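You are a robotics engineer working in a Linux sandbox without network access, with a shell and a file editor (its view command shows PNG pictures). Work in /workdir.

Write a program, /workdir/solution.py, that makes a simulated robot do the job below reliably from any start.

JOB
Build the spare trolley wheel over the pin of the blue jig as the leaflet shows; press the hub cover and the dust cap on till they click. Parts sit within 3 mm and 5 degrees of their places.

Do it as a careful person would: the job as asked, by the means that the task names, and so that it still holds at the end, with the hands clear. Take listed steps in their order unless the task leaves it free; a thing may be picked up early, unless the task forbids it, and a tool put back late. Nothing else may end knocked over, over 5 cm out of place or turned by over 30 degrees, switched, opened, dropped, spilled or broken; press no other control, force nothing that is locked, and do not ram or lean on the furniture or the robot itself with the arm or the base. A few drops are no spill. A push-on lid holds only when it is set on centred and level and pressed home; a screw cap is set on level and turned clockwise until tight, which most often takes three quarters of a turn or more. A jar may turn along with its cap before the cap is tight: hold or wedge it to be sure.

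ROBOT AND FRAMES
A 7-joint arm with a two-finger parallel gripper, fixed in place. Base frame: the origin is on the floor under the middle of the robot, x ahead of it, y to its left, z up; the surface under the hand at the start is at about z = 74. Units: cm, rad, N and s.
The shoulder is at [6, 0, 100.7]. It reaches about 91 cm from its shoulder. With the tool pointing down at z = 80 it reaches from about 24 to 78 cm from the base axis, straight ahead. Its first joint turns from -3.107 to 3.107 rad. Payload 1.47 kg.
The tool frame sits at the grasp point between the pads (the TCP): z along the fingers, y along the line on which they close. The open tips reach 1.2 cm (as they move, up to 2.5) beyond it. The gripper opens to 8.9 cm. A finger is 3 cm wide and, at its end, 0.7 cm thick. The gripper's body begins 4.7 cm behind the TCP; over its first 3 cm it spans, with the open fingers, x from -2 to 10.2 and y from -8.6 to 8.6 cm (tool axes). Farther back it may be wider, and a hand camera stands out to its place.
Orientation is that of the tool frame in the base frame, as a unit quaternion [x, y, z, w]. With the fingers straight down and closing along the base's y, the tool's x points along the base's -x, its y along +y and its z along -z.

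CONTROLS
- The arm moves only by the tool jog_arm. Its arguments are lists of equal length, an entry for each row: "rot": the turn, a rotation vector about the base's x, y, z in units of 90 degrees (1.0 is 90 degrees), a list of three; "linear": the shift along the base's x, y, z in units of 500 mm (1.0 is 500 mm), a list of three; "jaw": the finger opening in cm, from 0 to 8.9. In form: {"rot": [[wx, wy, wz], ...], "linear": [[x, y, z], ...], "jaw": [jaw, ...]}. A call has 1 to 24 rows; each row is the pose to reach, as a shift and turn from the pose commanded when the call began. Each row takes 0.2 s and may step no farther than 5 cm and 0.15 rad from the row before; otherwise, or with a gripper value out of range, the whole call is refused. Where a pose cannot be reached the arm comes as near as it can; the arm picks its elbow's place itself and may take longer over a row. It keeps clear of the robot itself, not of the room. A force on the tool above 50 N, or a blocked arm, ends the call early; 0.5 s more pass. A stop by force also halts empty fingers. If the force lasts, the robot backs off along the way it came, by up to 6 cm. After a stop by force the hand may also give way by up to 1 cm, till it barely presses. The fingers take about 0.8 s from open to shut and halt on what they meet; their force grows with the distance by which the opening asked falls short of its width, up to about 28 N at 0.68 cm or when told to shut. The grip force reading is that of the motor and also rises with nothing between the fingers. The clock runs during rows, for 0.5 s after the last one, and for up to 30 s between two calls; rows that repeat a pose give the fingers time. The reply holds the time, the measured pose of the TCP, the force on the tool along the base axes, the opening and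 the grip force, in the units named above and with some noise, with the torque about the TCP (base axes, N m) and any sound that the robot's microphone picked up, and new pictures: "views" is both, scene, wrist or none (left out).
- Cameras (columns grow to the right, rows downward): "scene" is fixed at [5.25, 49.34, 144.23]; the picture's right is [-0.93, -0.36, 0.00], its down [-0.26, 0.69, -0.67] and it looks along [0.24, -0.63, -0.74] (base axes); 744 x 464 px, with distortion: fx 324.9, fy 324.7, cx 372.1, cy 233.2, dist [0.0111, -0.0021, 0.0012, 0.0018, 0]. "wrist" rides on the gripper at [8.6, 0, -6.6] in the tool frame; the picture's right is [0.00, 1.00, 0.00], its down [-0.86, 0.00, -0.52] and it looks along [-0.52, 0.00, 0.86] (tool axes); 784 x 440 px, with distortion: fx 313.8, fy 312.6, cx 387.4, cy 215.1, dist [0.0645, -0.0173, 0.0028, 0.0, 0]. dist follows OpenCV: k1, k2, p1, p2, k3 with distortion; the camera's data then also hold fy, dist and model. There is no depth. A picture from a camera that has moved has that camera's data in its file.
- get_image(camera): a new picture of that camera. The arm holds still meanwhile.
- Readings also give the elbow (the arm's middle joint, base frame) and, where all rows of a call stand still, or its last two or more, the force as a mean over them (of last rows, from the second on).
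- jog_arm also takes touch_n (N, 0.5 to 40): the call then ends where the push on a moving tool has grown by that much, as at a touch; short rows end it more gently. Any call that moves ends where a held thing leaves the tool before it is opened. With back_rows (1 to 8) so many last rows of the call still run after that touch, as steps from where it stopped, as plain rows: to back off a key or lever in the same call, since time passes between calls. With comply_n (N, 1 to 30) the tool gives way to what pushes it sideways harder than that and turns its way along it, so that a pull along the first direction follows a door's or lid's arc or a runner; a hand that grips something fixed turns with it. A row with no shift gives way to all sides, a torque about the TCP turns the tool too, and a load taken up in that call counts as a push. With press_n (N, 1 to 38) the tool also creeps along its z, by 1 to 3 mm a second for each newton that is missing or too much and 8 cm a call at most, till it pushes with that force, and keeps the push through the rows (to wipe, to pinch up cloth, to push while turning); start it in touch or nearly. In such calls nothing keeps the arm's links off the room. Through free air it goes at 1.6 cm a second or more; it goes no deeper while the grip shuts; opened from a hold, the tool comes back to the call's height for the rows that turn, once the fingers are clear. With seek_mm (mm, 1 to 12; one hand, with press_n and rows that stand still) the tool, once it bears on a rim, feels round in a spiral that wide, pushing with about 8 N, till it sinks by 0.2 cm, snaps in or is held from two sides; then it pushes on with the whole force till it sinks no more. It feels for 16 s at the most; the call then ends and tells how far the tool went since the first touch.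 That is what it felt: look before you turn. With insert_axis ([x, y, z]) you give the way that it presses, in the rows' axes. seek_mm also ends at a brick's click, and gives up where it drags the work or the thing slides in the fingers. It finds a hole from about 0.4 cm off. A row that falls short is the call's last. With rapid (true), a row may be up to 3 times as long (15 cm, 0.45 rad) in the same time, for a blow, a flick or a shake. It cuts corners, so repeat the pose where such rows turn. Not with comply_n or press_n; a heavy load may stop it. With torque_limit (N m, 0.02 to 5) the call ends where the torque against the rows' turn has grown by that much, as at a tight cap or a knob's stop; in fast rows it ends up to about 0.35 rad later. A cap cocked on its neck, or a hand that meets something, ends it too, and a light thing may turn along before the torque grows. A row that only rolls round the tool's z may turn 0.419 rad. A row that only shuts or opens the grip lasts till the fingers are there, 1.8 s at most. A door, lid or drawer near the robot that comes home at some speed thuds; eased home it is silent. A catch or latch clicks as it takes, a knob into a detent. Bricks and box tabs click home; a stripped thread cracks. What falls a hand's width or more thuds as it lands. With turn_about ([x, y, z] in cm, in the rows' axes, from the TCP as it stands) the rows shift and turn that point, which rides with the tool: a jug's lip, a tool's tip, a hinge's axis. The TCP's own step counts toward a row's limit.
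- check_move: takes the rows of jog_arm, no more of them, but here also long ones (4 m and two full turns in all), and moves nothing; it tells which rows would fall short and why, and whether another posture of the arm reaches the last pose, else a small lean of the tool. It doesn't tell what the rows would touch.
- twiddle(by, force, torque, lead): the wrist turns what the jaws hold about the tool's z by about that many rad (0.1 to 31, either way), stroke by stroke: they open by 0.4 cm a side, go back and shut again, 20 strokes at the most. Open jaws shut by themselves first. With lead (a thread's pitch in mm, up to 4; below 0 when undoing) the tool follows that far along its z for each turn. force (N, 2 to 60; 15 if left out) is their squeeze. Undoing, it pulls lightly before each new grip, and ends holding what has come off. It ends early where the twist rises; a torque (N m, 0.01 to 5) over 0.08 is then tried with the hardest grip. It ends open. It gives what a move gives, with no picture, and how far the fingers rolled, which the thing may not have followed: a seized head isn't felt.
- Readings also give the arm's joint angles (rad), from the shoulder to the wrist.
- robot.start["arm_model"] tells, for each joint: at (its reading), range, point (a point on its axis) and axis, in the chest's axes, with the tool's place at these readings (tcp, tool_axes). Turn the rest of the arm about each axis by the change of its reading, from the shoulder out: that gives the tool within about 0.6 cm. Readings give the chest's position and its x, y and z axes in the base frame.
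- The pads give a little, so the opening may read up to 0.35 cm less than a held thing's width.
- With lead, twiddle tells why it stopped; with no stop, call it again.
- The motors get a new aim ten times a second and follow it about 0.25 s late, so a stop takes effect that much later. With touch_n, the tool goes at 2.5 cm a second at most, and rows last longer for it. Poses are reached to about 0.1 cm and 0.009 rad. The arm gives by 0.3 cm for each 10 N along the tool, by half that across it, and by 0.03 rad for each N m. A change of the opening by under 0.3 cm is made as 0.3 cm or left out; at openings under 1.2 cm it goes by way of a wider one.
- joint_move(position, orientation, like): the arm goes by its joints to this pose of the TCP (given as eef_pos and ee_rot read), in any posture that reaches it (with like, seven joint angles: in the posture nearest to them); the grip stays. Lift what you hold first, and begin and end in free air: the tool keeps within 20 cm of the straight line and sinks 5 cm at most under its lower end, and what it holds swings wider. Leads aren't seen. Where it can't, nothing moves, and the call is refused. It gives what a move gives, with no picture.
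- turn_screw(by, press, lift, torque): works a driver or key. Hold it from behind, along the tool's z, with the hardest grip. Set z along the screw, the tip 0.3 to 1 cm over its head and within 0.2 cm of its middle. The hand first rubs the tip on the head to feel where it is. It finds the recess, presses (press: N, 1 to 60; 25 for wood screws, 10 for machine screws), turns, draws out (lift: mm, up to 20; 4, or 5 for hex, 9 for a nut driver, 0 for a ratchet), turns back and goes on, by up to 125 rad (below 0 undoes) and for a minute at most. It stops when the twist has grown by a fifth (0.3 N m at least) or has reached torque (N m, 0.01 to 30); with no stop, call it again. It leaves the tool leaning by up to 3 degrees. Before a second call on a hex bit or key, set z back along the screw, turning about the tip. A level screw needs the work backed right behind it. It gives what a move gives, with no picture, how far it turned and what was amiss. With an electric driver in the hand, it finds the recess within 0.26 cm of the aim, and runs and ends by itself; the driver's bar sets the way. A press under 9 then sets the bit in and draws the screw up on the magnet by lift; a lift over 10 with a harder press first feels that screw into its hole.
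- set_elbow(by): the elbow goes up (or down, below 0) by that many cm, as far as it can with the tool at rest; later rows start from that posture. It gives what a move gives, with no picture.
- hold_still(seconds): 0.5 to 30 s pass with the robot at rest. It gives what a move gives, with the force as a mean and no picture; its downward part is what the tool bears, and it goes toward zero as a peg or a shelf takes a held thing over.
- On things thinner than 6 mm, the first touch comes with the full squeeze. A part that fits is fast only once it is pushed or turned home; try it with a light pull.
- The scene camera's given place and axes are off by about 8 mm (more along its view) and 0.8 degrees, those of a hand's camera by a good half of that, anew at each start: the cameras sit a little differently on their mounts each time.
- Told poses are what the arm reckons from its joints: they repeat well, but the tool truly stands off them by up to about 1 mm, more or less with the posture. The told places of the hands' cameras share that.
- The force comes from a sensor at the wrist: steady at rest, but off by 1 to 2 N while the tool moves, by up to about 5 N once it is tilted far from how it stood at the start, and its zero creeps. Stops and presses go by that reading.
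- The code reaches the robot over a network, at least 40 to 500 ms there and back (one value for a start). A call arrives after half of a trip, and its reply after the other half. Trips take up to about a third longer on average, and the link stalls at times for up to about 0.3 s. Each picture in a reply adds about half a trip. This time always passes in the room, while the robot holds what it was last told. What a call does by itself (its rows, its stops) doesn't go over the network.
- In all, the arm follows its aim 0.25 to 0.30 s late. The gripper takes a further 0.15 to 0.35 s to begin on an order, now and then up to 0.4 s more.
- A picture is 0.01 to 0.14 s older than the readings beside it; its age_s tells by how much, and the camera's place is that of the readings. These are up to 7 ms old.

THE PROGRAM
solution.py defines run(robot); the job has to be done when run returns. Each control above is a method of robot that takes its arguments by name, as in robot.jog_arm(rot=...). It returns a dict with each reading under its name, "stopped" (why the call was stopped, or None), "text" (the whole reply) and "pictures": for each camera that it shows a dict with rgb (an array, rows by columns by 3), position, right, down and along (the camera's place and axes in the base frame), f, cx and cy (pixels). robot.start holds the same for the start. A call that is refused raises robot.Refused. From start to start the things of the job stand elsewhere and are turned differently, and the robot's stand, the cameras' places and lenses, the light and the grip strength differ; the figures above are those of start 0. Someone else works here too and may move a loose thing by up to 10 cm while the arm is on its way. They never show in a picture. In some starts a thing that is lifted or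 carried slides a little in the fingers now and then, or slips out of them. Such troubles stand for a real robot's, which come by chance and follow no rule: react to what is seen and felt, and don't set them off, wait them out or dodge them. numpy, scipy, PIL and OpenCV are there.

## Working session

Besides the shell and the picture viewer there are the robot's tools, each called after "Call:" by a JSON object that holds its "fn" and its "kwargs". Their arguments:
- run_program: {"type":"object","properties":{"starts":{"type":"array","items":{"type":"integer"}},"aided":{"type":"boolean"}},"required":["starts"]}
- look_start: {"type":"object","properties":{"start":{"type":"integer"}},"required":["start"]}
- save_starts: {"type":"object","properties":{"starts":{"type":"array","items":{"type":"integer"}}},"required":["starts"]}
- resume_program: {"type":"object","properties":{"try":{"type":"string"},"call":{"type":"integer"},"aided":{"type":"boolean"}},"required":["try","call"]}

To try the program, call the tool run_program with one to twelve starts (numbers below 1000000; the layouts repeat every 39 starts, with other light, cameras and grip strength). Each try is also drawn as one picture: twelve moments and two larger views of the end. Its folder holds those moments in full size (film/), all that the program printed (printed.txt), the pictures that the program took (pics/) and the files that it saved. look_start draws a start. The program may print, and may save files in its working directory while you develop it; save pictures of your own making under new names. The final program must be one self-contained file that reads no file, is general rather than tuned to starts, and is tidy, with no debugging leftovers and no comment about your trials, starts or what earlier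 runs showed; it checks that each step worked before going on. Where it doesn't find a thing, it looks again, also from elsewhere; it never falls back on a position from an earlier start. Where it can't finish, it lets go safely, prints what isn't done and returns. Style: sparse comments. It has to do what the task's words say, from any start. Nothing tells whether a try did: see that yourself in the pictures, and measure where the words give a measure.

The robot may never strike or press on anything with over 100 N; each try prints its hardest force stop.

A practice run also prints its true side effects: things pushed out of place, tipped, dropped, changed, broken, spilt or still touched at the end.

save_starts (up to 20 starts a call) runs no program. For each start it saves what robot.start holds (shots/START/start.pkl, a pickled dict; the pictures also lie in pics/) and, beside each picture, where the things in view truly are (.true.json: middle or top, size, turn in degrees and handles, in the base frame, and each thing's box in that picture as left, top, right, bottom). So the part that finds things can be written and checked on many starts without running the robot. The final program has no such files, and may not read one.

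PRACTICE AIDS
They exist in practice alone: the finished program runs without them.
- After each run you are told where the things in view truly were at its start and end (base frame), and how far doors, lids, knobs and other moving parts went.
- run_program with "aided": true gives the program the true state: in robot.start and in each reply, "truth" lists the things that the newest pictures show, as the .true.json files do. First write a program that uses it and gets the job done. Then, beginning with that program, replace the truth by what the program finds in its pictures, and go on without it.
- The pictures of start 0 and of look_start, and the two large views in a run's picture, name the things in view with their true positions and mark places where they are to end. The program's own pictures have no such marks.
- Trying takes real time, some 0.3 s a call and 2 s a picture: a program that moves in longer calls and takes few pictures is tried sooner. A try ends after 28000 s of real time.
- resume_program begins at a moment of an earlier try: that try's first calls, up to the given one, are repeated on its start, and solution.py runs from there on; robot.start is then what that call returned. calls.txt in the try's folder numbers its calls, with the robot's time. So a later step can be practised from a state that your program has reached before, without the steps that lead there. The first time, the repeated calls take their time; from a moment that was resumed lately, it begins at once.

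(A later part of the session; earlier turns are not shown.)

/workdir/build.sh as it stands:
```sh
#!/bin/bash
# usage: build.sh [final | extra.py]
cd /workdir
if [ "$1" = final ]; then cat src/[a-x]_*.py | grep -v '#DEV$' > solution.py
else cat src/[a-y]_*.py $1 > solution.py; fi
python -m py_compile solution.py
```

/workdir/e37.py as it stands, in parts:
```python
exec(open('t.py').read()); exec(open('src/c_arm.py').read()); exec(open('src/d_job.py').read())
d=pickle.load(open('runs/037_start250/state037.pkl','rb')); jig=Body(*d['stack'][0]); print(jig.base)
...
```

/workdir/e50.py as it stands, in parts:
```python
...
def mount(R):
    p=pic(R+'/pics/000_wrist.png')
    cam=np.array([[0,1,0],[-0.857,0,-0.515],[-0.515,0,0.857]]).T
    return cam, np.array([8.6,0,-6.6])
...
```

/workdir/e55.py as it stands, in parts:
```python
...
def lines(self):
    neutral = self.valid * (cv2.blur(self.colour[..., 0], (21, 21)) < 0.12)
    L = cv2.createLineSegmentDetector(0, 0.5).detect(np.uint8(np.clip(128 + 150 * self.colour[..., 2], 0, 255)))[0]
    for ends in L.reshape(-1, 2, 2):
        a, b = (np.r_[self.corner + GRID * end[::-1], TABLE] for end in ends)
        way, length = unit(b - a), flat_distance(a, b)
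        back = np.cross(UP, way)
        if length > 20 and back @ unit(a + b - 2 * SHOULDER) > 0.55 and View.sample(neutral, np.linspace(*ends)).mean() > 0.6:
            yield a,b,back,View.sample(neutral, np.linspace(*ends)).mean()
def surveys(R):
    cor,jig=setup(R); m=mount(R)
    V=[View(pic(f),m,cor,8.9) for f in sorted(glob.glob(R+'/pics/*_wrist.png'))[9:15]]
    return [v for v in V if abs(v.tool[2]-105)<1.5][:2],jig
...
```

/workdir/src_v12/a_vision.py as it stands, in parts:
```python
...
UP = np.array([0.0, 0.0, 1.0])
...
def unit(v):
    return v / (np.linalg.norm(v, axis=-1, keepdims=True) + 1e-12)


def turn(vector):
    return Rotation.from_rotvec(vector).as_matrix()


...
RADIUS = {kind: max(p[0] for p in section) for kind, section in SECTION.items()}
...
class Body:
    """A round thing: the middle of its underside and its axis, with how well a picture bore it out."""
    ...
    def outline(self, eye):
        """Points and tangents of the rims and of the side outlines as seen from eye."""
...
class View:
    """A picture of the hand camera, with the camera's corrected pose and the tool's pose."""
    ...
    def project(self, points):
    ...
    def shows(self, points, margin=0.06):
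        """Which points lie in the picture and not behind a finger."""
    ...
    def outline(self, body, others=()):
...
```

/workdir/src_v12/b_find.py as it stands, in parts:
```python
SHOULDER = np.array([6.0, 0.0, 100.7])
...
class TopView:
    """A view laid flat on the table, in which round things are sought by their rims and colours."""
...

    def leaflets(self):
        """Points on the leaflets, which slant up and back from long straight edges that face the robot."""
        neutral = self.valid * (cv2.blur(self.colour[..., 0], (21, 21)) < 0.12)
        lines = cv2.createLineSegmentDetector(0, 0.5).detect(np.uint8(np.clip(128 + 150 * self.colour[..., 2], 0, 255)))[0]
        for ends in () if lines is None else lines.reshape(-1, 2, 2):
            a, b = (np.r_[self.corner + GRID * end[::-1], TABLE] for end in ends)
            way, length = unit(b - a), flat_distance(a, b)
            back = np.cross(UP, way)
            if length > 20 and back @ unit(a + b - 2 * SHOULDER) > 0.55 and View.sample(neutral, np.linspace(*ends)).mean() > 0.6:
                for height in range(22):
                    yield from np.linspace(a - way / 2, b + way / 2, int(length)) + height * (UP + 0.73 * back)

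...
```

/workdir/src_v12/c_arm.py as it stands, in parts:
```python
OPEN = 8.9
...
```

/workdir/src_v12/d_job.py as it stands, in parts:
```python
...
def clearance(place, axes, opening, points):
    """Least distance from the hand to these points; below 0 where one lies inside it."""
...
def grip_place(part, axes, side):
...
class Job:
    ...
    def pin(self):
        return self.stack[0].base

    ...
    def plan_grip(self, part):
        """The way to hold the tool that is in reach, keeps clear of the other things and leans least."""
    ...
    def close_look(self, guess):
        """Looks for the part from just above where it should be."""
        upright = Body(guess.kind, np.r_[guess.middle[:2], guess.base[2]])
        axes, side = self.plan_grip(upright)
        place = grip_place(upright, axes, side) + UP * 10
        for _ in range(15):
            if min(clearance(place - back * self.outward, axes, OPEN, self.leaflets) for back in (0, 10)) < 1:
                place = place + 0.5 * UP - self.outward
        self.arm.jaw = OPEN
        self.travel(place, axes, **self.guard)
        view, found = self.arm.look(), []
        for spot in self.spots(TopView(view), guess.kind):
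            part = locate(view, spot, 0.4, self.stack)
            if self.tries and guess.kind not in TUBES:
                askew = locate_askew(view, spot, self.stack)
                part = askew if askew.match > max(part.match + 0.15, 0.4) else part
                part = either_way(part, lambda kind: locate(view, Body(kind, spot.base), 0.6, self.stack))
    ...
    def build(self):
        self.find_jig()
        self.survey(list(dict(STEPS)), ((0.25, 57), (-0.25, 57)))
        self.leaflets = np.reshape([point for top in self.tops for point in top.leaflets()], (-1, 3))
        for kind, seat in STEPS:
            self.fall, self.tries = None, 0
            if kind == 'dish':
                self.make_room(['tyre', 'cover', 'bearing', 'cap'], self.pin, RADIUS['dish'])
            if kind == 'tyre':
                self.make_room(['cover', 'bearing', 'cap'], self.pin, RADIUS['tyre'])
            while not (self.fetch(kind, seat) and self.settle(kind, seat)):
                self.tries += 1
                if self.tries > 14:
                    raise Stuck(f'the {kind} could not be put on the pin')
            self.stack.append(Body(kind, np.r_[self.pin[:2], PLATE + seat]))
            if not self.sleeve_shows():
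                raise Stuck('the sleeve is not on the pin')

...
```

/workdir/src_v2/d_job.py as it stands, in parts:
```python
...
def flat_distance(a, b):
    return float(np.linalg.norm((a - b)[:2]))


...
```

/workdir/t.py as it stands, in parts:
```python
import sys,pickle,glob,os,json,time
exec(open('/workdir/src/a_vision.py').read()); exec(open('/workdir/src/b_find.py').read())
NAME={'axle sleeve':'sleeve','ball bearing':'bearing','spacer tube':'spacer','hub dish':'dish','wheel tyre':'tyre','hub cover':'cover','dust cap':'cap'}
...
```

View /tmp/chk/s.png

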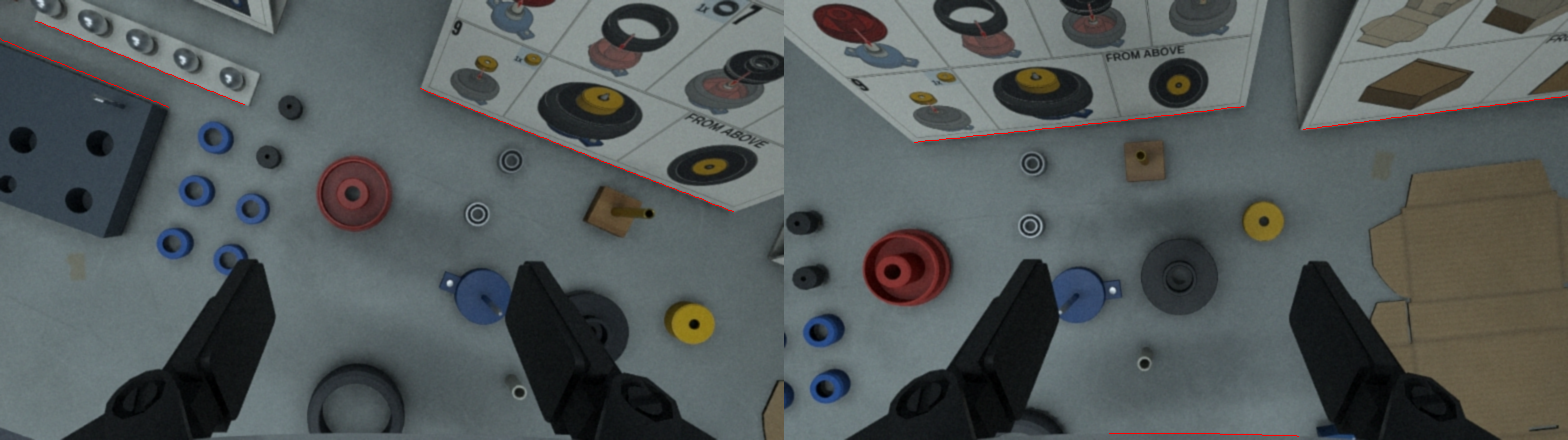

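```bash
cd /workdir && python3 - <<'E'
def rep(a,b):
    global s
    assert s.count(a)==1,(s.count(a),a)
    s=s.replace(a,b)
p='src/b_find.py'; s=open(p).read()
rep('''    def leaflets(self):
        """Points on the leaflets, which slant up and back from long straight edges that face the robot."""''',
'''    def leaflets(self, pin):
        """Points on the leaflets, which slant up and back from long straight edges that face the robot and the pin."""''')
rep('''            if length > 20 and back @ unit(a + b - 2 * SHOULDER) > 0.55 and View.sample''',
'''            facing = back @ unit(a + b - 2 * SHOULDER) > 0.55 and back @ (a - pin) > RADIUS['tyre']
            if length > 20 and facing and View.sample''')
open(p,'w').write(s)
p='src/d_job.py'; s=open(p).read()
rep("top.leaflets()]","top.leaflets(self.pin)]")
rep('''                place = place + 0.5 * UP - self.outward
''','''                # Leaning keeps the part in the picture.
                place, axes = place + 0.5 * UP - self.outward, turn(0.035 * np.cross(self.outward, UP)) @ axes
''')
open(p,'w').write(s)
E
./build.sh final; cat > e56.py <<'E'
from e55 import *
import collections
rng=np.random.default_rng(0); C=collections.Counter(); worst=[]
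for R in sorted(glob.glob('runs/049*')+glob.glob('runs/050*')+glob.glob('runs/054*')):
    V,jig=surveys(R); tops=[TopView(v) for v in V]; wheel=0
    for t in tops:
        for a,b,back,n in lines(t):
            m=(a+b)/2-jig.base; keep=back@(a-jig.base)>RADIUS['tyre']
            k='wheel' if 19<m[0]<25 and abs(m[1])<20 else 'box' if 16<m[0]<20 and m[1]<-35 else 'tray/block' if 6<m[0]<18 and m[1]>44 else str(m[:2].round())+R[-3:]
            C[k,bool(keep)]+=1; wheel+=k=='wheel' and keep
    if not wheel: print('no wheel leaflet',R)
    job=Job.__new__(Job); job.stack=[jig]; job.loose=[]; job.tries=0; job.wedged=False
    job.leaflets=np.reshape([p for t in tops for p in t.leaflets(jig.base)],(-1,3))
    for _ in range(6):
        kind=rng.choice(['bearing','cap','spacer','dish','cover'])
        part=Body(kind,jig.base+[rng.uniform(8,20.5-RADIUS[kind]),rng.uniform(-28,36),0])
        if flat_distance(part.base,SHOULDER)>85: continue
        axes,side=job.plan_grip(part); place=grip_place(part,axes,side)+UP*10; k=0
        for _ in range(15):
            if min(clearance(place-back*job.outward,axes,OPEN,job.leaflets) for back in (0,10))<1:
                place,axes=place+0.5*UP-job.outward,turn(0.035*np.cross(job.outward,UP))@axes; k+=1
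        v=V[0]; m=mount(R); v.tool,v.tool_axes,v.eye,v.axes=place,axes,place+axes@m[1],axes@m[0]
        worst.append((round(float(v.shows(part.outline(v.eye)[0]).mean()),2),-k,str(kind),R[-3:],v.project(part.middle).round().tolist()))
print(dict(C)); print(len(worst),collections.Counter(-w[1] for w in worst)); print(sorted(worst)[:5])
E
timeout 570 python3 e56.py
```

```text
no wheel leaflet runs/049_start410
{('wheel', True): 70, ('box', True): 35, ('tray/block', True): 10, ('[ 11. -19.]410', True): 2, ('[-18. -43.]410', True): 1, ('[ 37. -55.]417', True): 1, ('[-31.  36.]431', True): 1, ('[-21. -14.]434', False): 1}
204 Counter({0: 204})
[(1.0, 0, 'bearing', '401', [387.0, 248.0]), (1.0, 0, 'bearing', '401', [387.0, 283.0]), (1.0, 0, 'bearing', '403', [387.0, 180.0]), (1.0, 0, 'bearing', '407', [387.0, 187.0]), (1.0, 0, 'bearing', '407', [387.0, 234.0])]
```

```bash
cd /workdir && cat > e57.py <<'E'
from e55 import *
ims=[]
for R in ('runs/049_start410','runs/050_start417','runs/054_start431'):
    col=[]
    V,jig=surveys(R); print(R,jig.base)
    for v in V:
        im=np.ascontiguousarray(v.rgb[...,::-1].astype(np.uint8))
        for a,b,back,n in lines(TopView(v)):
            cv2.polylines(im,[np.int32(v.project(np.linspace(a,b)))],False,(0,0,255),3)
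        col.append(cv2.resize(im,(440,247),interpolation=cv2.INTER_AREA))
    ims.append(np.vstack(col))
cv2.imwrite('/tmp/chk/s.png',np.hstack(ims))
E
python3 e57.py
```

```text
runs/049_start410 [ 57.6 -35.   74. ]
runs/050_start417 [55.5 16.1 74. ]
runs/054_start431 [66.2  6.3 74. ]
```

View /tmp/chk/s.png

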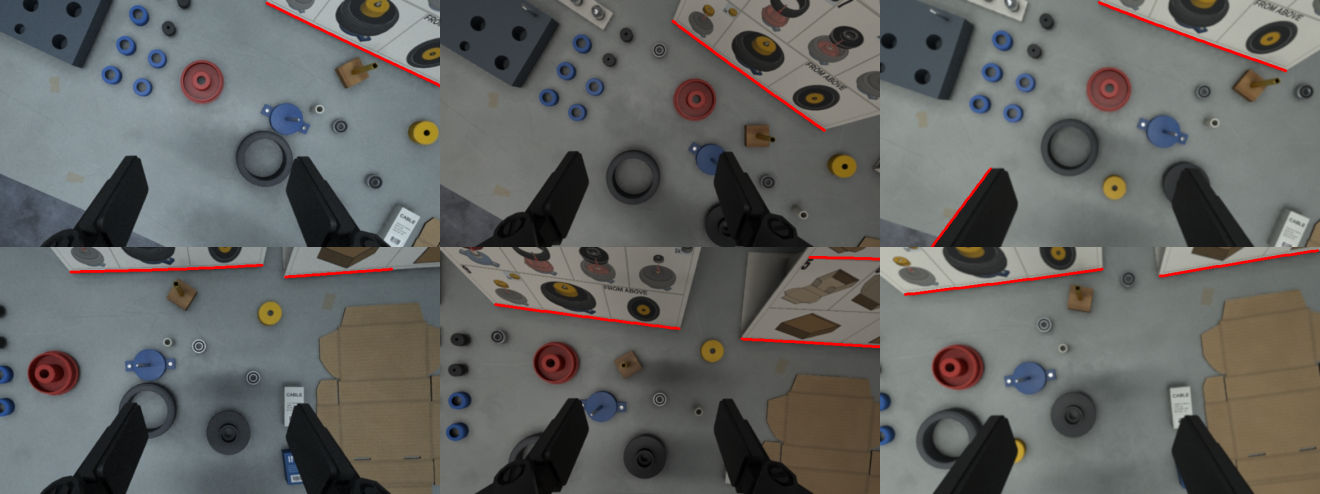

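```bash
cd /workdir && sed -i 's/neutral = self.valid \* (cv2.blur/neutral = cv2.erode(self.valid, np.ones((21, 21))) * (cv2.blur/' src/b_find.py e55.py && ./build.sh final && python3 - <<'E'
s=open('e56.py').read()
s=s.replace("[rng.uniform(8,20.5-RADIUS[kind]),rng.uniform(-28,36),0]","[rng.uniform(14,28),rng.choice([rng.uniform(-31,-25),rng.uniform(24,38)]),0]").replace("['bearing','cap','spacer','dish','cover']","['bearing','cap','spacer']")
s+="print(sorted(worst,key=lambda w:w[1])[:5])\n"
open('e56.py','w').write(s)
E
timeout 570 python3 e56.py
```

```text
no wheel leaflet runs/049_start410
{('wheel', True): 70, ('box', True): 35, ('tray/block', True): 10, ('[ 11. -19.]410', True): 2, ('[-18. -43.]410', True): 1}
120 Counter({0: 113, 1: 4, 4: 2, 2: 1})
[(1.0, -4, 'cap', '404', [381.0, 216.0]), (1.0, -4, 'cap', '430', [382.0, 240.0]), (1.0, -2, 'cap', '403', [385.0, 291.0]), (1.0, -1, 'bearing', '427', [383.0, 299.0]), (1.0, -1, 'cap', '420', [385.0, 283.0])]
[(1.0, -4, 'cap', '404', [381.0, 216.0]), (1.0, -4, 'cap', '430', [382.0, 240.0]), (1.0, -2, 'cap', '403', [385.0, 291.0]), (1.0, -1, 'spacer', '416', [383.0, 291.0]), (1.0, -1, 'cap', '420', [385.0, 283.0])]
```

```bash
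cd /workdir && ./build.sh final && rm -rf src_v13 && cp -r src src_v13 && diff runs/054_start434/solution.py solution.py | grep '^>' | cut -c1-160
```

```text
>     def leaflets(self, pin):
>         """Points on the leaflets, which slant up and back from long straight edges that face the robot and the pin."""
>         neutral = cv2.erode(self.valid, np.ones((21, 21))) * (cv2.blur(self.colour[..., 0], (21, 21)) < 0.12)
>             facing = back @ unit(a + b - 2 * SHOULDER) > 0.55 and back @ (a - pin) > RADIUS['tyre']
>             if length > 20 and facing and View.sample(neutral, np.linspace(*ends)).mean() > 0.6:
>                 # Leaning keeps the part in the picture.
>                 place, axes = place + 0.5 * UP - self.outward, turn(0.035 * np.cross(self.outward, UP)) @ axes
>         self.leaflets = np.reshape([point for top in self.tops for point in top.leaflets(self.pin)], (-1, 3))
```

Call:
{"fn": "run_program", "kwargs": {"starts": [434,435,436,437,438,439,440,441,442,443,444,445]}}

```text
start 434: the program ran to its end; ended at 561 s after 321 calls; force stops 0; side effects: none; picture: runs/055_start434/film.png
truly, at the start (base frame, cm): axle sleeve middle [71.7, -4.8, 77.7], turned -93.0 degrees; ball bearing middle [73.1, 9.4, 74.5], turned 54.0 degrees; spacer tube middle [46.3, -1.8, 75.3], turned -114.0 degrees; hub dish middle [61.8, 26.5, 75.5], turned -156.0 degrees; wheel tyre middle [35.3, 15.8, 75.2], turned 29.0 degrees; ball bearing middle [65.2, 10.7, 74.5], turned 125.0 degrees; hub cover middle [56.4, -7.5, 75.3], turned 105.0 degrees; dust cap middle [62.3, -19.1, 74.6], turned -143.0 degrees; flat brown box left side middle [37.8, -33.8, 74.1], turned to 0.0 degrees (shut 90.0, open 0.0); flat brown box left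 back ear middle [47.0, -33.8, 74.1], turned to 0.0 degrees (shut 90.0, open 0.0); cable carton middle [44.5, -25.8, 74.8], turned -93.0 degrees; flat brown box middle [37.8, -46.0, 74.1], turned -90.0 degrees; ink carton middle [31.0, -25.6, 74.9], turned -86.0 degrees; flat brown box left front ear middle [28.6, -33.8, 74.1], turned to -0.0 degrees (shut 90.0, open 0.0); flat brown box back wall middle [47.0, -46.0, 74.1], turned to -0.0 degrees (shut 90.0, open 0.0); flat brown box left lid wing middle [56.0, -34.9, 74.1], turned to 0.0 degrees (shut 90.0, open 0.0)
truly, at the end (base frame, cm): axle sleeve middle [55.5, 6.0, 77.8], turned -77.0 degrees; wheel tyre middle [55.5, 6.1, 77.1], turned 7.0 degrees; hub cover middle [55.4, 6.0, 78.5], turned 71.0 degrees; dust cap middle [55.4, 6.0, 79.6], turned -117.0 degrees; peg block middle [71.7, -4.8, 75.3], turned -93.0 degrees; wheel leaflet middle [86.9, 2.5, 87.3], turned -90.0 degrees; retaining ring middle [55.2, 38.0, 74.6], turned 90.0 degrees; thumb nut middle [62.2, 38.2, 74.8], turned 90.0 degrees; retaining ring middle [48.0, 38.3, 74.6], turned 90.0 degrees; cable carton middle [44.5, -25.8, 74.8], turned -93.0 degrees; thumb nut middle [69.0, 37.8, 74.8], turned 90.0 degrees
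truly, parts that move: flat brown box left side turns from 90 (shut) to 0 (open) degrees: 0 at the start, 0 to 0 on the way, 0 at the end; flat brown box left back ear turns from 90 (shut) to 0 (open) degrees: 0 at the start, 0 to 0 on the way, 0 at the end; flat brown box left front ear turns from 90 (shut) to 0 (open) degrees: -0 at the start, -0 to -0 on the way, -0 at the end; flat brown box back wall turns from 90 (shut) to 0 (open) degrees: -0 at the start, -0 to -0 on the way, -0 at the end; flat brown box left lid wing turns from 90 (shut) to 0 (open) degrees: 0 at the start, 0 to 0 on the way, 0 at the end; flat brown box lid flap turns from 90 (shut) to 0 (open) degrees: 0 at the start, 0 to 0 on the way, 0 at the end; flat brown box lid turns from 90 (shut) to 0 (open) degrees: -0 at the start, -0 to -0 on the way, -0 at the end
The wheel is built.

start 435: the program ran to its end; ended at 444 s after 271 calls; force stops 0; side effects: none; picture: runs/055_start435/film.png
truly, at the start (base frame, cm): axle sleeve middle [73.2, 7.1, 77.7], turned -103.0 degrees; ball bearing middle [72.5, 15.8, 74.5], turned 7.0 degrees; spacer tube middle [82.6, -8.2, 75.3], turned 43.0 degrees; hub dish middle [72.2, 27.5, 75.5], turned -87.0 degrees; wheel tyre middle [42.1, 26.4, 75.2], turned -158.0 degrees; ball bearing middle [56.5, 41.8, 74.5], turned -95.0 degrees; hub cover middle [45.3, 2.6, 75.3], turned 148.0 degrees; dust cap middle [58.5, 2.3, 74.6], turned -18.0 degrees; retaining ring middle [53.0, 48.3, 74.6], turned 90.0 degrees; retaining ring middle [60.2, 48.0, 74.6], turned 90.0 degrees; retaining ring middle [52.5, 55.5, 74.6], turned 90.0 degrees; retaining ring middle [59.8, 55.3, 74.6], turned 90.0 degrees; thumb nut middle [67.2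, 48.2, 74.8], turned 90.0 degrees; retaining ring middle [67.0, 55.4, 74.6], turned 90.0 degrees
truly, at the end (base frame, cm): axle sleeve middle [60.5, 16.0, 77.7], turned -98.0 degrees; wheel tyre middle [60.5, 16.0, 77.1], turned -177.0 degrees; hub cover middle [60.4, 16.0, 78.5], turned 157.0 degrees; dust cap middle [60.4, 16.0, 79.6], turned 5.0 degrees; peg block middle [73.2, 7.1, 75.3], turned -103.0 degrees; wheel leaflet middle [91.4, 16.0, 87.3], turned -90.0 degrees; retaining ring middle [60.2, 48.0, 74.6], turned 90.0 degrees; thumb nut middle [67.2, 48.2, 74.8], turned 90.0 degrees; retaining ring middle [53.0, 48.3, 74.6], turned 90.0 degrees; cable carton middle [49.5, -15.8, 74.8], turned -93.0 degrees; thumb nut middle [74.0, 47.8, 74.8], turned 90.0 degrees
truly, parts that move: flat brown box left back ear turns from 90 (shut) to 0 (open) degrees: 0 at the start, 0 to 0 on the way, 0 at the end; flat brown box left lid wing turns from 90 (shut) to 0 (open) degrees: 0 at the start, 0 to 0 on the way, 0 at the end; flat brown box left side turns from 90 (shut) to 0 (open) degrees: 0 at the start, 0 to 0 on the way, 0 at the end; flat brown box left front ear turns from 90 (shut) to 0 (open) degrees: -0 at the start, -0 to -0 on the way, -0 at the end; flat brown box lid flap turns from 90 (shut) to 0 (open) degrees: 0 at the start, 0 to 0 on the way, 0 at the end; flat brown box lid turns from 90 (shut) to 0 (open) degrees: -0 at the start, -0 to -0 on the way, -0 at the end
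The wheel is built.

start 436: the program ran to its end; ended at 455 s after 267 calls; force stops 0; side effects: none; picture: runs/055_start436/film.png
truly, at the start (base frame, cm): axle sleeve middle [66.5, 29.0, 77.7], turned -57.0 degrees; ball bearing middle [68.1, 20.3, 74.5], turned 137.0 degrees; spacer tube middle [74.8, 11.1, 75.3], turned -170.0 degrees; hub dish middle [48.6, 23.3, 75.5], turned 49.0 degrees; wheel tyre middle [53.0, 43.7, 75.2], turned 0.0 degrees; ball bearing middle [73.9, 38.5, 74.5], turned 164.0 degrees; hub cover middle [40.9, 9.7, 75.3], turned -1.0 degrees; dust cap middle [61.4, 11.3, 74.6], turned -99.0 degrees; flat brown box left front ear middle [33.6, -13.8, 74.1], turned to -0.0 degrees (shut 90.0, open 0.0); ink carton middle [36.0, -5.6, 74.9], turned -86.0 degrees; flat brown box left side middle [42.8, -13.8, 74.1], turned to 0.0 degrees (shut 90.0, open 0.0); cable carton middle [49.5, -5.8, 74.8], turned -93.0 degrees; flat brown box front wall middle [33.7, -26.0, 74.1], turned to -0.0 degrees (shut 90.0, open 0.0); flat brown box middle [42.8, -26.0, 74.1], turned -90.0 degrees; flat brown box wall top middle [30.8, -26.0, 74.1], turned to -0.0 degrees (shut 90.0, open 0.0); flat brown box left back ear middle [52.0, -13.8, 74.1], turned to 0.0 degrees (shut 90.0, open 0.0)
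truly, at the end (base frame, cm): axle sleeve middle [60.5, 26.0, 77.7], turned -59.0 degrees; wheel tyre middle [60.5, 26.0, 77.1], turned -17.0 degrees; hub cover middle [60.5, 26.0, 78.5], turned 9.0 degrees; dust cap middle [60.5, 26.0, 79.6], turned -86.0 degrees; peg block middle [66.5, 29.0, 75.3], turned -57.0 degrees; wheel leaflet middle [89.2, 33.9, 87.3], turned -91.0 degrees; retaining ring middle [60.2, 58.0, 74.6], turned 90.0 degrees; thumb nut middle [67.2, 58.2, 74.8], turned 90.0 degrees; retaining ring middle [53.0, 58.3, 74.6], turned 90.0 degrees; cable carton middle [49.5, -5.8, 74.8], turned -93.0 degrees; thumb nut middle [74.0, 57.8, 74.8], turned 90.0 degrees
truly, parts that move: flat brown box left front ear turns from 90 (shut) to 0 (open) degrees: -0 at the start, -0 to -0 on the way, -0 at the end; flat brown box left side turns from 90 (shut) to 0 (open) degrees: 0 at the start, 0 to 0 on the way, 0 at the end; flat brown box front wall turns from 90 (shut) to 0 (open) degrees: -0 at the start, -0 to -0 on the way, -0 at the end; flat brown box wall top turns from 90 (shut) to 0 (open) degrees: -0 at the start, -0 to -0 on the way, -0 at the end; flat brown box left back ear turns from 90 (shut) to 0 (open) degrees: 0 at the start, 0 to 0 on the way, 0 at the end; flat brown box left lid wing turns from 90 (shut) to 0 (open) degrees: 0 at the start, 0 to 0 on the way, 0 at the end; flat brown box lid flap turns from 90 (shut) to 0 (open) degrees: 0 at the start, 0 to 0 on the way, 0 at the end; flat brown box lid turns from 90 (shut) to 0 (open) degrees: -0 at the start, -0 to -0 on the way, -0 at the end
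The wheel is built.

start 437: the program ran to its end; ended at 502 s after 277 calls; force stops 0; side effects: none; picture: runs/055_start437/film.png
truly, at the start (base frame, cm): axle sleeve middle [67.2, 5.6, 77.7], turned -122.0 degrees; ball bearing middle [72.7, -20.0, 74.5], turned 16.0 degrees; spacer tube middle [73.1, 13.5, 75.3], turned -56.0 degrees; hub dish middle [68.8, 27.6, 75.5], turned 163.0 degrees; wheel tyre middle [51.1, 24.3, 75.2], turned 175.0 degrees; ball bearing middle [69.3, -7.8, 74.5], turned -62.0 degrees; hub cover middle [50.2, 4.8, 75.3], turned -23.0 degrees; dust cap middle [48.5, -8.4, 74.6], turned 7.0 degrees; retaining ring middle [53.0, 43.3, 74.6], turned 90.0 degrees; retaining ring middle [52.5, 50.5, 74.6], turned 90.0 degrees; retaining ring middle [60.2, 43.0, 74.6], turned 90.0 degrees; retaining ring middle [59.8, 50.3, 74.6], turned 90.0 degrees; thumb nut middle [67.2, 43.2, 74.8], turned 90.0 degrees; retaining ring middle [67.0, 50.4, 74.6], turned 90.0 degrees
truly, at the end (base frame, cm): axle sleeve middle [60.5, 11.0, 77.7], turned -112.0 degrees; ball bearing middle [60.5, 11.0, 79.4], turned 51.0 degrees; wheel tyre middle [60.4, 11.0, 77.1], turned 159.0 degrees; hub cover middle [60.4, 11.0, 78.5], turned -18.0 degrees; dust cap middle [60.4, 11.0, 79.6], turned 30.0 degrees; peg block middle [67.2, 5.6, 75.3], turned -122.0 degrees; wheel leaflet middle [89.7, 21.3, 87.3], turned -91.0 degrees; retaining ring middle [60.2, 43.0, 74.6], turned 90.0 degrees; thumb nut middle [67.2, 43.2, 74.8], turned 90.0 degrees; retaining ring middle [53.0, 43.3, 74.6], turned 90.0 degrees; cable carton middle [49.5, -20.8, 74.8], turned -93.0 degrees; thumb nut middle [74.0, 42.8, 74.8], turned 90.0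 degrees
truly, parts that move: flat brown box left back ear turns from 90 (shut) to 0 (open) degrees: 0 at the start, 0 to 0 on the way, 0 at the end; flat brown box left lid wing turns from 90 (shut) to 0 (open) degrees: 0 at the start, 0 to 0 on the way, 0 at the end; flat brown box left side turns from 90 (shut) to 0 (open) degrees: 0 at the start, 0 to 0 on the way, 0 at the end; flat brown box lid turns from 90 (shut) to 0 (open) degrees: -0 at the start, -0 to -0 on the way, -0 at the end; flat brown box lid flap turns from 90 (shut) to 0 (open) degrees: 0 at the start, 0 to 0 on the way, 0 at the end; flat brown box left front ear turns from 90 (shut) to 0 (open) degrees: -0 at the start, -0 to -0 on the way, -0 at the end; flat brown box back wall turns from 90 (shut) to 0 (open) degrees: -0 at the start, -0 to -0 on the way, -0 at the end
The wheel is built.

start 438: the program ran to its end; ended at 531 s after 308 calls; force stops 0; side effects: none; picture: runs/055_start438/film.png
truly, at the start (base frame, cm): axle sleeve middle [71.5, -7.0, 77.7], turned -122.0 degrees; ball bearing middle [74.2, 19.9, 74.5], turned 159.0 degrees; spacer tube middle [72.8, 8.5, 75.3], turned 20.0 degrees; hub dish middle [77.5, 33.1, 75.5], turned -77.0 degrees; wheel tyre middle [46.6, 25.3, 75.2], turned 2.0 degrees; ball bearing middle [53.7, 6.2, 74.5], turned -93.0 degrees; hub cover middle [56.2, -4.6, 75.3], turned -141.0 degrees; dust cap middle [76.5, -17.0, 74.6], turned -9.0 degrees; flat brown box left front ear middle [38.6, -28.8, 74.1], turned to -0.0 degrees (shut 90.0, open 0.0); ink carton middle [41.0, -20.6, 74.9], turned -86.0 degrees; flat brown box left side middle [47.8, -28.8, 74.1], turned to 0.0 degrees (shut 90.0, open 0.0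); flat brown box front wall middle [38.7, -41.0, 74.1], turned to -0.0 degrees (shut 90.0, open 0.0); cable carton middle [54.5, -20.8, 74.8], turned -93.0 degrees; flat brown box wall top middle [35.8, -41.0, 74.1], turned to -0.0 degrees (shut 90.0, open 0.0); flat brown box middle [47.8, -41.0, 74.1], turned -90.0 degrees; flat brown box inner wall middle [33.0, -41.0, 74.1], turned to -0.0 degrees (shut 90.0, open 0.0)
truly, at the end (base frame, cm): axle sleeve middle [65.5, 11.0, 77.7], turned -100.0 degrees; ball bearing middle [65.5, 11.0, 79.4], turned 152.0 degrees; wheel tyre middle [65.4, 11.0, 77.1], turned -20.0 degrees; hub cover middle [65.4, 10.9, 78.5], turned -126.0 degrees; dust cap middle [65.4, 10.9, 79.6], turned 18.0 degrees; peg block middle [71.5, -7.0, 75.3], turned -122.0 degrees; wheel leaflet middle [96.5, 20.5, 87.3], turned -88.0 degrees; retaining ring middle [65.2, 43.0, 74.6], turned 90.0 degrees; thumb nut middle [72.2, 43.2, 74.8], turned 90.0 degrees; retaining ring middle [58.0, 43.3, 74.6], turned 90.0 degrees; cable carton middle [54.5, -20.8, 74.8], turned -93.0 degrees; thumb nut middle [79.0, 42.8, 74.8], turned 90.0 degrees
truly, parts that move: flat brown box left front ear turns from 90 (shut) to 0 (open) degrees: -0 at the start, -0 to -0 on the way, -0 at the end; flat brown box left side turns from 90 (shut) to 0 (open) degrees: 0 at the start, 0 to 0 on the way, 0 at the end; flat brown box front wall turns from 90 (shut) to 0 (open) degrees: -0 at the start, -0 to -0 on the way, -0 at the end; flat brown box wall top turns from 90 (shut) to 0 (open) degrees: -0 at the start, -0 to -0 on the way, -0 at the end; flat brown box inner wall turns from 90 (shut) to 0 (open) degrees: -0 at the start, -0 to -0 on the way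, -0 at the end; flat brown box left back ear turns from 90 (shut) to 0 (open) degrees: 0 at the start, 0 to 0 on the way, 0 at the end; flat brown box left lid wing turns from 90 (shut) to 0 (open) degrees: 0 at the start, 0 to 0 on the way, 0 at the end; flat brown box lid flap turns from 90 (shut) to 0 (open) degrees: 0 at the start, 0 to 0 on the way, 0 at the end
The wheel is built.

start 439: the program ran to its end; ended at 134 s after 77 calls; force stops 0; side effects: wheel sleeve is still touched; picture: runs/055_start439/film.png
truly, at the start (base frame, cm): axle sleeve middle [65.8, 4.0, 77.7], turned -98.0 degrees; ball bearing middle [78.0, 12.9, 74.5], turned 3.0 degrees; spacer tube middle [59.8, 1.9, 75.3], turned -151.0 degrees; hub dish middle [71.2, 23.1, 75.5], turned -87.0 degrees; wheel tyre middle [50.0, 29.6, 75.2], turned -170.0 degrees; ball bearing middle [69.6, 12.2, 74.5], turned 110.0 degrees; hub cover middle [47.0, 11.7, 75.3], turned -129.0 degrees; dust cap middle [57.5, -5.2, 74.6], turned -46.0 degrees; retaining ring middle [53.0, 43.3, 74.6], turned 90.0 degrees; retaining ring middle [52.5, 50.5, 74.6], turned 90.0 degrees; retaining ring middle [60.2, 43.0, 74.6], turned 90.0 degrees; retaining ring middle [59.8, 50.3, 74.6], turned 90.0 degrees
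truly, at the end (base frame, cm): axle sleeve middle [53.9, 8.4, 84.9], turned -44.0 degrees; ball bearing middle [78.0, 12.9, 74.5], turned 3.0 degrees; spacer tube middle [59.8, 1.9, 75.3], turned -151.0 degrees; hub dish middle [71.2, 23.1, 75.5], turned -87.0 degrees; wheel tyre middle [50.0, 29.6, 75.2], turned -170.0 degrees; ball bearing middle [69.6, 12.2, 74.5], turned 110.0 degrees; hub cover middle [47.5, 11.2, 75.3], turned -129.0 degrees; dust cap middle [57.5, -5.2, 74.6], turned -46.0 degrees; peg block middle [65.8, 4.0, 75.3], turned -98.0 degrees; cable carton middle [49.5, -20.8, 74.8], turned -93.0 degrees; ink carton middle [36.0, -20.6, 74.9], turned -86.0 degrees; retaining ring middle [53.0, 43.3, 74.6], turned 90.0 degrees; flat brown box left back ear middle [52.0, -28.9, 74.1], turned to 0.0 degrees (shut 90.0, open 0.0); retaining ring middle [60.2, 43.0, 74.6], turned 90.0 degrees; flat brown box left side middle [42.8, -28.8, 74.1], turned to 0.0 degrees (shut 90.0, open 0.0); wheel leaflet middle [92.3, 17.2, 87.3], turned -90.0 degrees
truly, parts that move: flat brown box left back ear turns from 90 (shut) to 0 (open) degrees: 0 at the start, 0 to 0 on the way, 0 at the end; flat brown box left lid wing turns from 90 (shut) to 0 (open) degrees: 0 at the start, 0 to 0 on the way, 0 at the end; flat brown box left side turns from 90 (shut) to 0 (open) degrees: 0 at the start, 0 to 0 on the way, 0 at the end; flat brown box left front ear turns from 90 (shut) to 0 (open) degrees: -0 at the start, -0 to -0 on the way, -0 at the end
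Not done: it found no way there; nothing moved; it found no way there; nothing moved; the sleeve is not fitted; the bearing is not fitted; the spacer is not fitted; the dish is not fitted; the tyre is not fitted; the cover is not fitted; the bearing is not fitted; the cap is not fitted

start 440: the program ran to its end; ended at 620 s after 342 calls; force stops 0; side effects: none; picture: runs/055_start440/film.png
truly, at the start (base frame, cm): axle sleeve middle [73.0, 3.5, 77.7], turned -95.0 degrees; ball bearing middle [71.1, 41.2, 74.5], turned -179.0 degrees; spacer tube middle [61.9, 20.2, 75.3], turned -154.0 degrees; hub dish middle [77.9, 23.8, 75.5], turned 27.0 degrees; wheel tyre middle [58.9, 30.2, 75.2], turned -5.0 degrees; ball bearing middle [56.3, 14.8, 74.5], turned 175.0 degrees; hub cover middle [53.0, 1.9, 75.3], turned -159.0 degrees; dust cap middle [64.4, 7.8, 74.6], turned -171.0 degrees; ink carton middle [46.0, -15.6, 74.9], turned -86.0 degrees
truly, at the end (base frame, cm): axle sleeve middle [70.5, 16.0, 77.8], turned -89.0 degrees; ball bearing middle [70.4, 16.0, 79.3], turned 173.0 degrees; wheel tyre middle [70.3, 15.9, 77.1], turned -22.0 degrees; hub cover middle [70.4, 16.0, 78.5], turned -149.0 degrees; dust cap middle [70.4, 16.0, 79.6], turned -178.0 degrees; peg block middle [73.0, 3.5, 75.3], turned -95.0 degrees; wheel leaflet middle [100.3, 13.3, 87.3], turned -94.0 degrees; retaining ring middle [70.2, 48.0, 74.6], turned 90.0 degrees; thumb nut middle [77.2, 48.2, 74.8], turned 90.0 degrees; retaining ring middle [63.0, 48.3, 74.6], turned 90.0 degrees; cable carton middle [59.5, -15.8, 74.8], turned -93.0 degrees; thumb nut middle [84.0, 47.8, 74.8], turned 90.0 degrees
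truly, parts that move: flat brown box left back ear turns from 90 (shut) to 0 (open) degrees: 0 at the start, 0 to 0 on the way, 0 at the end; flat brown box left lid wing turns from 90 (shut) to 0 (open) degrees: 0 at the start, 0 to 0 on the way, 0 at the end; flat brown box left side turns from 90 (shut) to 0 (open) degrees: 0 at the start, 0 to 0 on the way, 0 at the end; flat brown box left front ear turns from 90 (shut) to 0 (open) degrees: -0 at the start, -0 to -0 on the way, -0 at the end; flat brown box lid turns from 90 (shut) to 0 (open) degrees: -0 at the start, -0 to -0 on the way, -0 at the end
The wheel is built.

start 441: the program ran to its end; ended at 563 s after 285 calls; force stops 0; side effects: none; picture: runs/055_start441/film.png
truly, at the start (base frame, cm): axle sleeve middle [63.3, -5.1, 77.7], turned -67.0 degrees; ball bearing middle [48.9, 35.4, 74.5], turned -114.0 degrees; spacer tube middle [52.3, 0.8, 75.3], turned 72.0 degrees; hub dish middle [64.7, 22.0, 75.5], turned 166.0 degrees; wheel tyre middle [41.4, 23.7, 75.2], turned 103.0 degrees; ball bearing middle [62.2, 2.2, 74.5], turned -41.0 degrees; hub cover middle [50.9, -10.3, 75.3], turned -90.0 degrees; dust cap middle [43.1, 10.1, 74.6], turned -7.0 degrees; retaining ring middle [48.0, 43.3, 74.6], turned 90.0 degrees; retaining ring middle [55.2, 43.0, 74.6], turned 90.0 degrees
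truly, at the end (base frame, cm): axle sleeve middle [55.5, 11.0, 77.8], turned -55.0 degrees; wheel tyre middle [55.5, 11.0, 77.1], turned 82.0 degrees; hub cover middle [55.5, 11.0, 78.5], turned -64.0 degrees; dust cap middle [55.5, 11.0, 79.6], turned -9.0 degrees; peg block middle [63.3, -5.1, 75.3], turned -67.0 degrees; wheel leaflet middle [85.5, 8.6, 87.3], turned -88.0 degrees; retaining ring middle [55.2, 43.0, 74.6], turned 90.0 degrees; thumb nut middle [62.2, 43.2, 74.8], turned 90.0 degrees; retaining ring middle [48.0, 43.3, 74.6], turned 90.0 degrees; cable carton middle [44.5, -20.8, 74.8], turned -93.0 degrees; thumb nut middle [69.0, 42.8, 74.8], turned 90.0 degrees
truly, parts that move: flat brown box left back ear turns from 90 (shut) to 0 (open) degrees: 0 at the start, 0 to 0 on the way, 0 at the end; flat brown box left lid wing turns from 90 (shut) to 0 (open) degrees: 0 at the start, 0 to 0 on the way, 0 at the end; flat brown box left side turns from 90 (shut) to 0 (open) degrees: 0 at the start, 0 to 0 on the way, 0 at the end; flat brown box left front ear turns from 90 (shut) to 0 (open) degrees: -0 at the start, -0 to -0 on the way, -0 at the end; flat brown box lid flap turns from 90 (shut) to 0 (open) degrees: 0 at the start, 0 to 0 on the way, 0 at the end; flat brown box lid turns from 90 (shut) to 0 (open) degrees: -0 at the start, -0 to -0 on the way, -0 at the end; flat brown box back wall turns from 90 (shut) to 0 (open) degrees: -0 at the start, -0 to -0 on the way, -0 at the end
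The wheel is built.

start 442: the program ran to its end; ended at 545 s after 315 calls; force stops 0; side effects: none; picture: runs/055_start442/film.png
truly, at the start (base frame, cm): axle sleeve middle [66.2, -9.5, 77.7], turned -59.0 degrees; ball bearing middle [38.6, 6.8, 74.5], turned 18.0 degrees; spacer tube middle [46.2, 4.4, 75.3], turned -35.0 degrees; hub dish middle [63.5, 26.6, 75.5], turned -120.0 degrees; wheel tyre middle [44.1, 25.1, 75.2], turned 116.0 degrees; ball bearing middle [70.2, 8.4, 74.5], turned 71.0 degrees; hub cover middle [51.6, -11.2, 75.3], turned -18.0 degrees; dust cap middle [63.2, 10.8, 74.6], turned -111.0 degrees; retaining ring middle [48.0, 38.3, 74.6], turned 90.0 degrees; retaining ring middle [47.5, 45.5, 74.6], turned 90.0 degrees; retaining ring middle [55.2, 38.0, 74.6], turned 90.0 degrees; retaining ring middle [54.8, 45.3, 74.6], turned 90.0 degrees
truly, at the end (base frame, cm): axle sleeve middle [55.5, 6.0, 77.7], turned -30.0 degrees; ball bearing middle [55.4, 6.0, 79.4], turned 17.0 degrees; wheel tyre middle [55.4, 6.1, 77.1], turned 89.0 degrees; hub cover middle [55.4, 6.1, 78.5], turned -34.0 degrees; dust cap middle [55.4, 6.1, 79.6], turned -117.0 degrees; peg block middle [66.2, -9.5, 75.3], turned -59.0 degrees; wheel leaflet middle [85.4, 2.1, 87.3], turned -92.0 degrees; retaining ring middle [55.2, 38.0, 74.6], turned 90.0 degrees; thumb nut middle [62.2, 38.2, 74.8], turned 90.0 degrees; retaining ring middle [48.0, 38.3, 74.6], turned 90.0 degrees; cable carton middle [44.5, -25.8, 74.8], turned -93.0 degrees; thumb nut middle [69.0, 37.8, 74.8], turned 90.0 degrees
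truly, parts that move: flat brown box left back ear turns from 90 (shut) to 0 (open) degrees: 0 at the start, 0 to 0 on the way, 0 at the end; flat brown box left lid wing turns from 90 (shut) to 0 (open) degrees: 0 at the start, 0 to 0 on the way, 0 at the end; flat brown box left side turns from 90 (shut) to 0 (open) degrees: 0 at the start, 0 to 0 on the way, 0 at the end; flat brown box left front ear turns from 90 (shut) to 0 (open) degrees: -0 at the start, -0 to -0 on the way, -0 at the end; flat brown box lid flap turns from 90 (shut) to 0 (open) degrees: 0 at the start, 0 to 0 on the way, 0 at the end; flat brown box lid turns from 90 (shut) to 0 (open) degrees: -0 at the start, -0 to -0 on the way, -0 at the end; flat brown box back wall turns from 90 (shut) to 0 (open) degrees: -0 at the start, -0 to -0 on the way, -0 at the end
The wheel is built.

start 443: the program ran to its end; ended at 544 s after 304 calls; force stops 0; side effects: none; picture: runs/055_start443/film.png
truly, at the start (base frame, cm): axle sleeve middle [59.0, 8.9, 77.7], turned -86.0 degrees; ball bearing middle [42.6, 15.7, 74.5], turned 174.0 degrees; spacer tube middle [63.4, 14.9, 75.3], turned 78.0 degrees; hub dish middle [67.2, 35.8, 75.5], turned 95.0 degrees; wheel tyre middle [51.6, 38.3, 75.2], turned -91.0 degrees; ball bearing middle [64.1, 26.6, 74.5], turned 87.0 degrees; hub cover middle [46.5, 2.9, 75.3], turned 18.0 degrees; dust cap middle [68.6, -1.9, 74.6], turned -86.0 degrees; peg block middle [59.0, 8.9, 75.3], turned -86.0 degrees
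truly, at the end (base frame, cm): axle sleeve middle [55.5, 21.0, 77.7], turned -81.0 degrees; wheel tyre middle [55.4, 21.0, 77.1], turned -108.0 degrees; ball bearing middle [55.4, 21.0, 79.4], turned 86.0 degrees; hub cover middle [55.4, 21.0, 78.5], turned 37.0 degrees; dust cap middle [55.4, 21.0, 79.6], turned -62.0 degrees; peg block middle [59.0, 8.9, 75.3], turned -86.0 degrees; wheel leaflet middle [86.1, 22.8, 87.3], turned -90.0 degrees; retaining ring middle [55.2, 53.0, 74.6], turned 90.0 degrees; thumb nut middle [62.2, 53.2, 74.8], turned 90.0 degrees; retaining ring middle [48.0, 53.3, 74.6], turned 90.0 degrees; cable carton middle [44.5, -10.8, 74.8], turned -93.0 degrees; thumb nut middle [69.0, 52.8, 74.8], turned 90.0 degrees
truly, parts that move: flat brown box left back ear turns from 90 (shut) to 0 (open) degrees: 0 at the start, 0 to 0 on the way, 0 at the end; flat brown box left lid wing turns from 90 (shut) to 0 (open) degrees: 0 at the start, 0 to 0 on the way, 0 at the end; flat brown box left side turns from 90 (shut) to 0 (open) degrees: 0 at the start, 0 to 0 on the way, 0 at the end; flat brown box lid turns from 90 (shut) to 0 (open) degrees: -0 at the start, -0 to -0 on the way, -0 at the end; flat brown box left front ear turns from 90 (shut) to 0 (open) degrees: -0 at the start, -0 to -0 on the way, -0 at the end; flat brown box back wall turns from 90 (shut) to 0 (open) degrees: -0 at the start, -0 to -0 on the way, -0 at the end; flat brown box lid flap turns from 90 (shut) to 0 (open) degrees: 0 at the start, 0 to 0 on the way, 0 at the end
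The wheel is built.

start 444: the program ran to its end; ended at 445 s after 277 calls; force stops 0; side effects: none; picture: runs/055_start444/film.png
truly, at the start (base frame, cm): axle sleeve middle [66.7, 8.6, 77.7], turned -85.0 degrees; ball bearing middle [60.3, 16.0, 74.5], turned 144.0 degrees; spacer tube middle [70.1, 23.3, 75.3], turned 158.0 degrees; hub dish middle [57.2, 46.4, 75.5], turned 40.0 degrees; wheel tyre middle [39.0, 27.0, 75.2], turned -29.0 degrees; ball bearing middle [68.7, -3.0, 74.5], turned 165.0 degrees; hub cover middle [46.6, 9.5, 75.3], turned -163.0 degrees; dust cap middle [57.6, 0.5, 74.6], turned -96.0 degrees; cable carton middle [44.5, -5.8, 74.8], turned -93.0 degrees; ink carton middle [31.0, -5.6, 74.9], turned -86.0 degrees; flat brown box left side middle [37.8, -13.8, 74.1], turned to 0.0 degrees (shut 90.0, open 0.0); flat brown box left back ear middle [47.0, -13.8, 74.1], turned to 0.0 degrees (shut 90.0, open 0.0); flat brown box left front ear middle [28.6, -13.8, 74.1], turned to -0.0 degrees (shut 90.0, open 0.0); peg block middle [66.7, 8.6, 75.3], turned -85.0 degrees; flat brown box left lid wing middle [56.0, -14.9, 74.1], turned to 0.0 degrees (shut 90.0, open 0.0); flat brown box middle [37.8, -26.0, 74.1], turned -90.0 degrees
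truly, at the end (base frame, cm): axle sleeve middle [55.4, 26.0, 77.7], turned -68.0 degrees; wheel tyre middle [55.3, 26.0, 77.1], turned -41.0 degrees; ball bearing middle [55.5, 26.0, 79.4], turned 151.0 degrees; hub cover middle [55.4, 26.0, 78.5], turned -149.0 degrees; dust cap middle [55.4, 26.0, 79.6], turned -70.0 degrees; peg block middle [66.7, 8.6, 75.3], turned -85.0 degrees; wheel leaflet middle [86.3, 28.0, 87.3], turned -88.0 degrees; retaining ring middle [55.2, 58.0, 74.6], turned 90.0 degrees; thumb nut middle [62.2, 58.2, 74.8], turned 90.0 degrees; retaining ring middle [48.0, 58.3, 74.6], turned 90.0 degrees; cable carton middle [44.5, -5.8, 74.8], turned -93.0 degrees; thumb nut middle [69.0, 57.8, 74.8], turned 90.0 degrees
truly, parts that move: flat brown box left side turns from 90 (shut) to 0 (open) degrees: 0 at the start, 0 to 0 on the way, 0 at the end; flat brown box left back ear turns from 90 (shut) to 0 (open) degrees: 0 at the start, 0 to 0 on the way, 0 at the end; flat brown box left front ear turns from 90 (shut) to 0 (open) degrees: -0 at the start, -0 to -0 on the way, -0 at the end; flat brown box left lid wing turns from 90 (shut) to 0 (open) degrees: 0 at the start, 0 to 0 on the way, 0 at the end; flat brown box lid flap turns from 90 (shut) to 0 (open) degrees: 0 at the start, 0 to 0 on the way, 0 at the end; flat brown box lid turns from 90 (shut) to 0 (open) degrees: -0 at the start, -0 to -0 on the way, -0 at the end; flat brown box back wall turns from 90 (shut) to 0 (open) degrees: -0 at the start, -0 to -0 on the way, -0 at the end
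The wheel is built.

start 445: the program ran to its end; ended at 557 s after 323 calls; force stops 0; side effects: none; picture: runs/055_start445/film.png
truly, at the start (base frame, cm): axle sleeve middle [68.6, 10.9, 77.7], turned -104.0 degrees; ball bearing middle [59.2, 2.0, 74.5], turned -139.0 degrees; spacer tube middle [52.6, 13.6, 75.3], turned 18.0 degrees; hub dish middle [67.9, 35.9, 75.5], turned -179.0 degrees; wheel tyre middle [53.8, 38.5, 75.2], turned -78.0 degrees; ball bearing middle [68.7, 23.5, 74.5], turned -58.0 degrees; hub cover middle [40.2, 15.6, 75.3], turned -117.0 degrees; dust cap middle [77.1, -0.2, 74.6], turned 108.0 degrees; flat brown box back wall middle [47.0, -26.0, 74.1], turned to -0.0 degrees (shut 90.0, open 0.0); flat brown box left back ear middle [47.0, -13.8, 74.1], turned to 0.0 degrees (shut 90.0, open 0.0); flat brown box lid middle [55.7, -26.0, 74.1], turned to -0.0 degrees (shut 90.0, open 0.0); flat brown box left lid wing middle [56.0, -14.9, 74.1], turned to 0.0 degrees (shut 90.0, open 0.0); flat brown box middle [37.8, -26.0, 74.1], turned -90.0 degrees; flat brown box left side middle [37.8, -13.8, 74.1], turned to 0.0 degrees (shut 90.0, open 0.0); cable carton middle [44.5, -5.8, 74.8], turned -93.0 degrees; flat brown box lid flap middle [63.9, -26.0, 74.1], turned to 0.0 degrees (shut 90.0, open 0.0)
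truly, at the end (base frame, cm): axle sleeve middle [55.5, 26.0, 77.7], turned -84.0 degrees; ball bearing middle [55.4, 26.0, 79.4], turned -100.0 degrees; wheel tyre middle [55.4, 26.0, 77.1], turned -89.0 degrees; hub cover middle [55.4, 26.0, 78.5], turned -113.0 degrees; dust cap middle [55.4, 26.0, 79.6], turned 157.0 degrees; peg block middle [68.6, 10.9, 75.3], turned -104.0 degrees; wheel leaflet middle [86.4, 26.0, 87.3], turned -90.0 degrees; retaining ring middle [55.2, 58.0, 74.6], turned 90.0 degrees; thumb nut middle [62.2, 58.2, 74.8], turned 90.0 degrees; retaining ring middle [48.0, 58.3, 74.6], turned 90.0 degrees; cable carton middle [44.5, -5.8, 74.8], turned -93.0 degrees; thumb nut middle [69.0, 57.8, 74.8], turned 90.0 degrees
truly, parts that move: flat brown box back wall turns from 90 (shut) to 0 (open) degrees: -0 at the start, -0 to -0 on the way, -0 at the end; flat brown box left back ear turns from 90 (shut) to 0 (open) degrees: 0 at the start, 0 to 0 on the way, 0 at the end; flat brown box lid turns from 90 (shut) to 0 (open) degrees: -0 at the start, -0 to -0 on the way, -0 at the end; flat brown box left lid wing turns from 90 (shut) to 0 (open) degrees: 0 at the start, 0 to 0 on the way, 0 at the end; flat brown box left side turns from 90 (shut) to 0 (open) degrees: 0 at the start, 0 to 0 on the way, 0 at the end; flat brown box lid flap turns from 90 (shut) to 0 (open) degrees: 0 at the start, 0 to 0 on the way, 0 at the end; flat brown box left front ear turns from 90 (shut) to 0 (open) degrees: -0 at the start, -0 to -0 on the way, -0 at the end
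The wheel is built.
```

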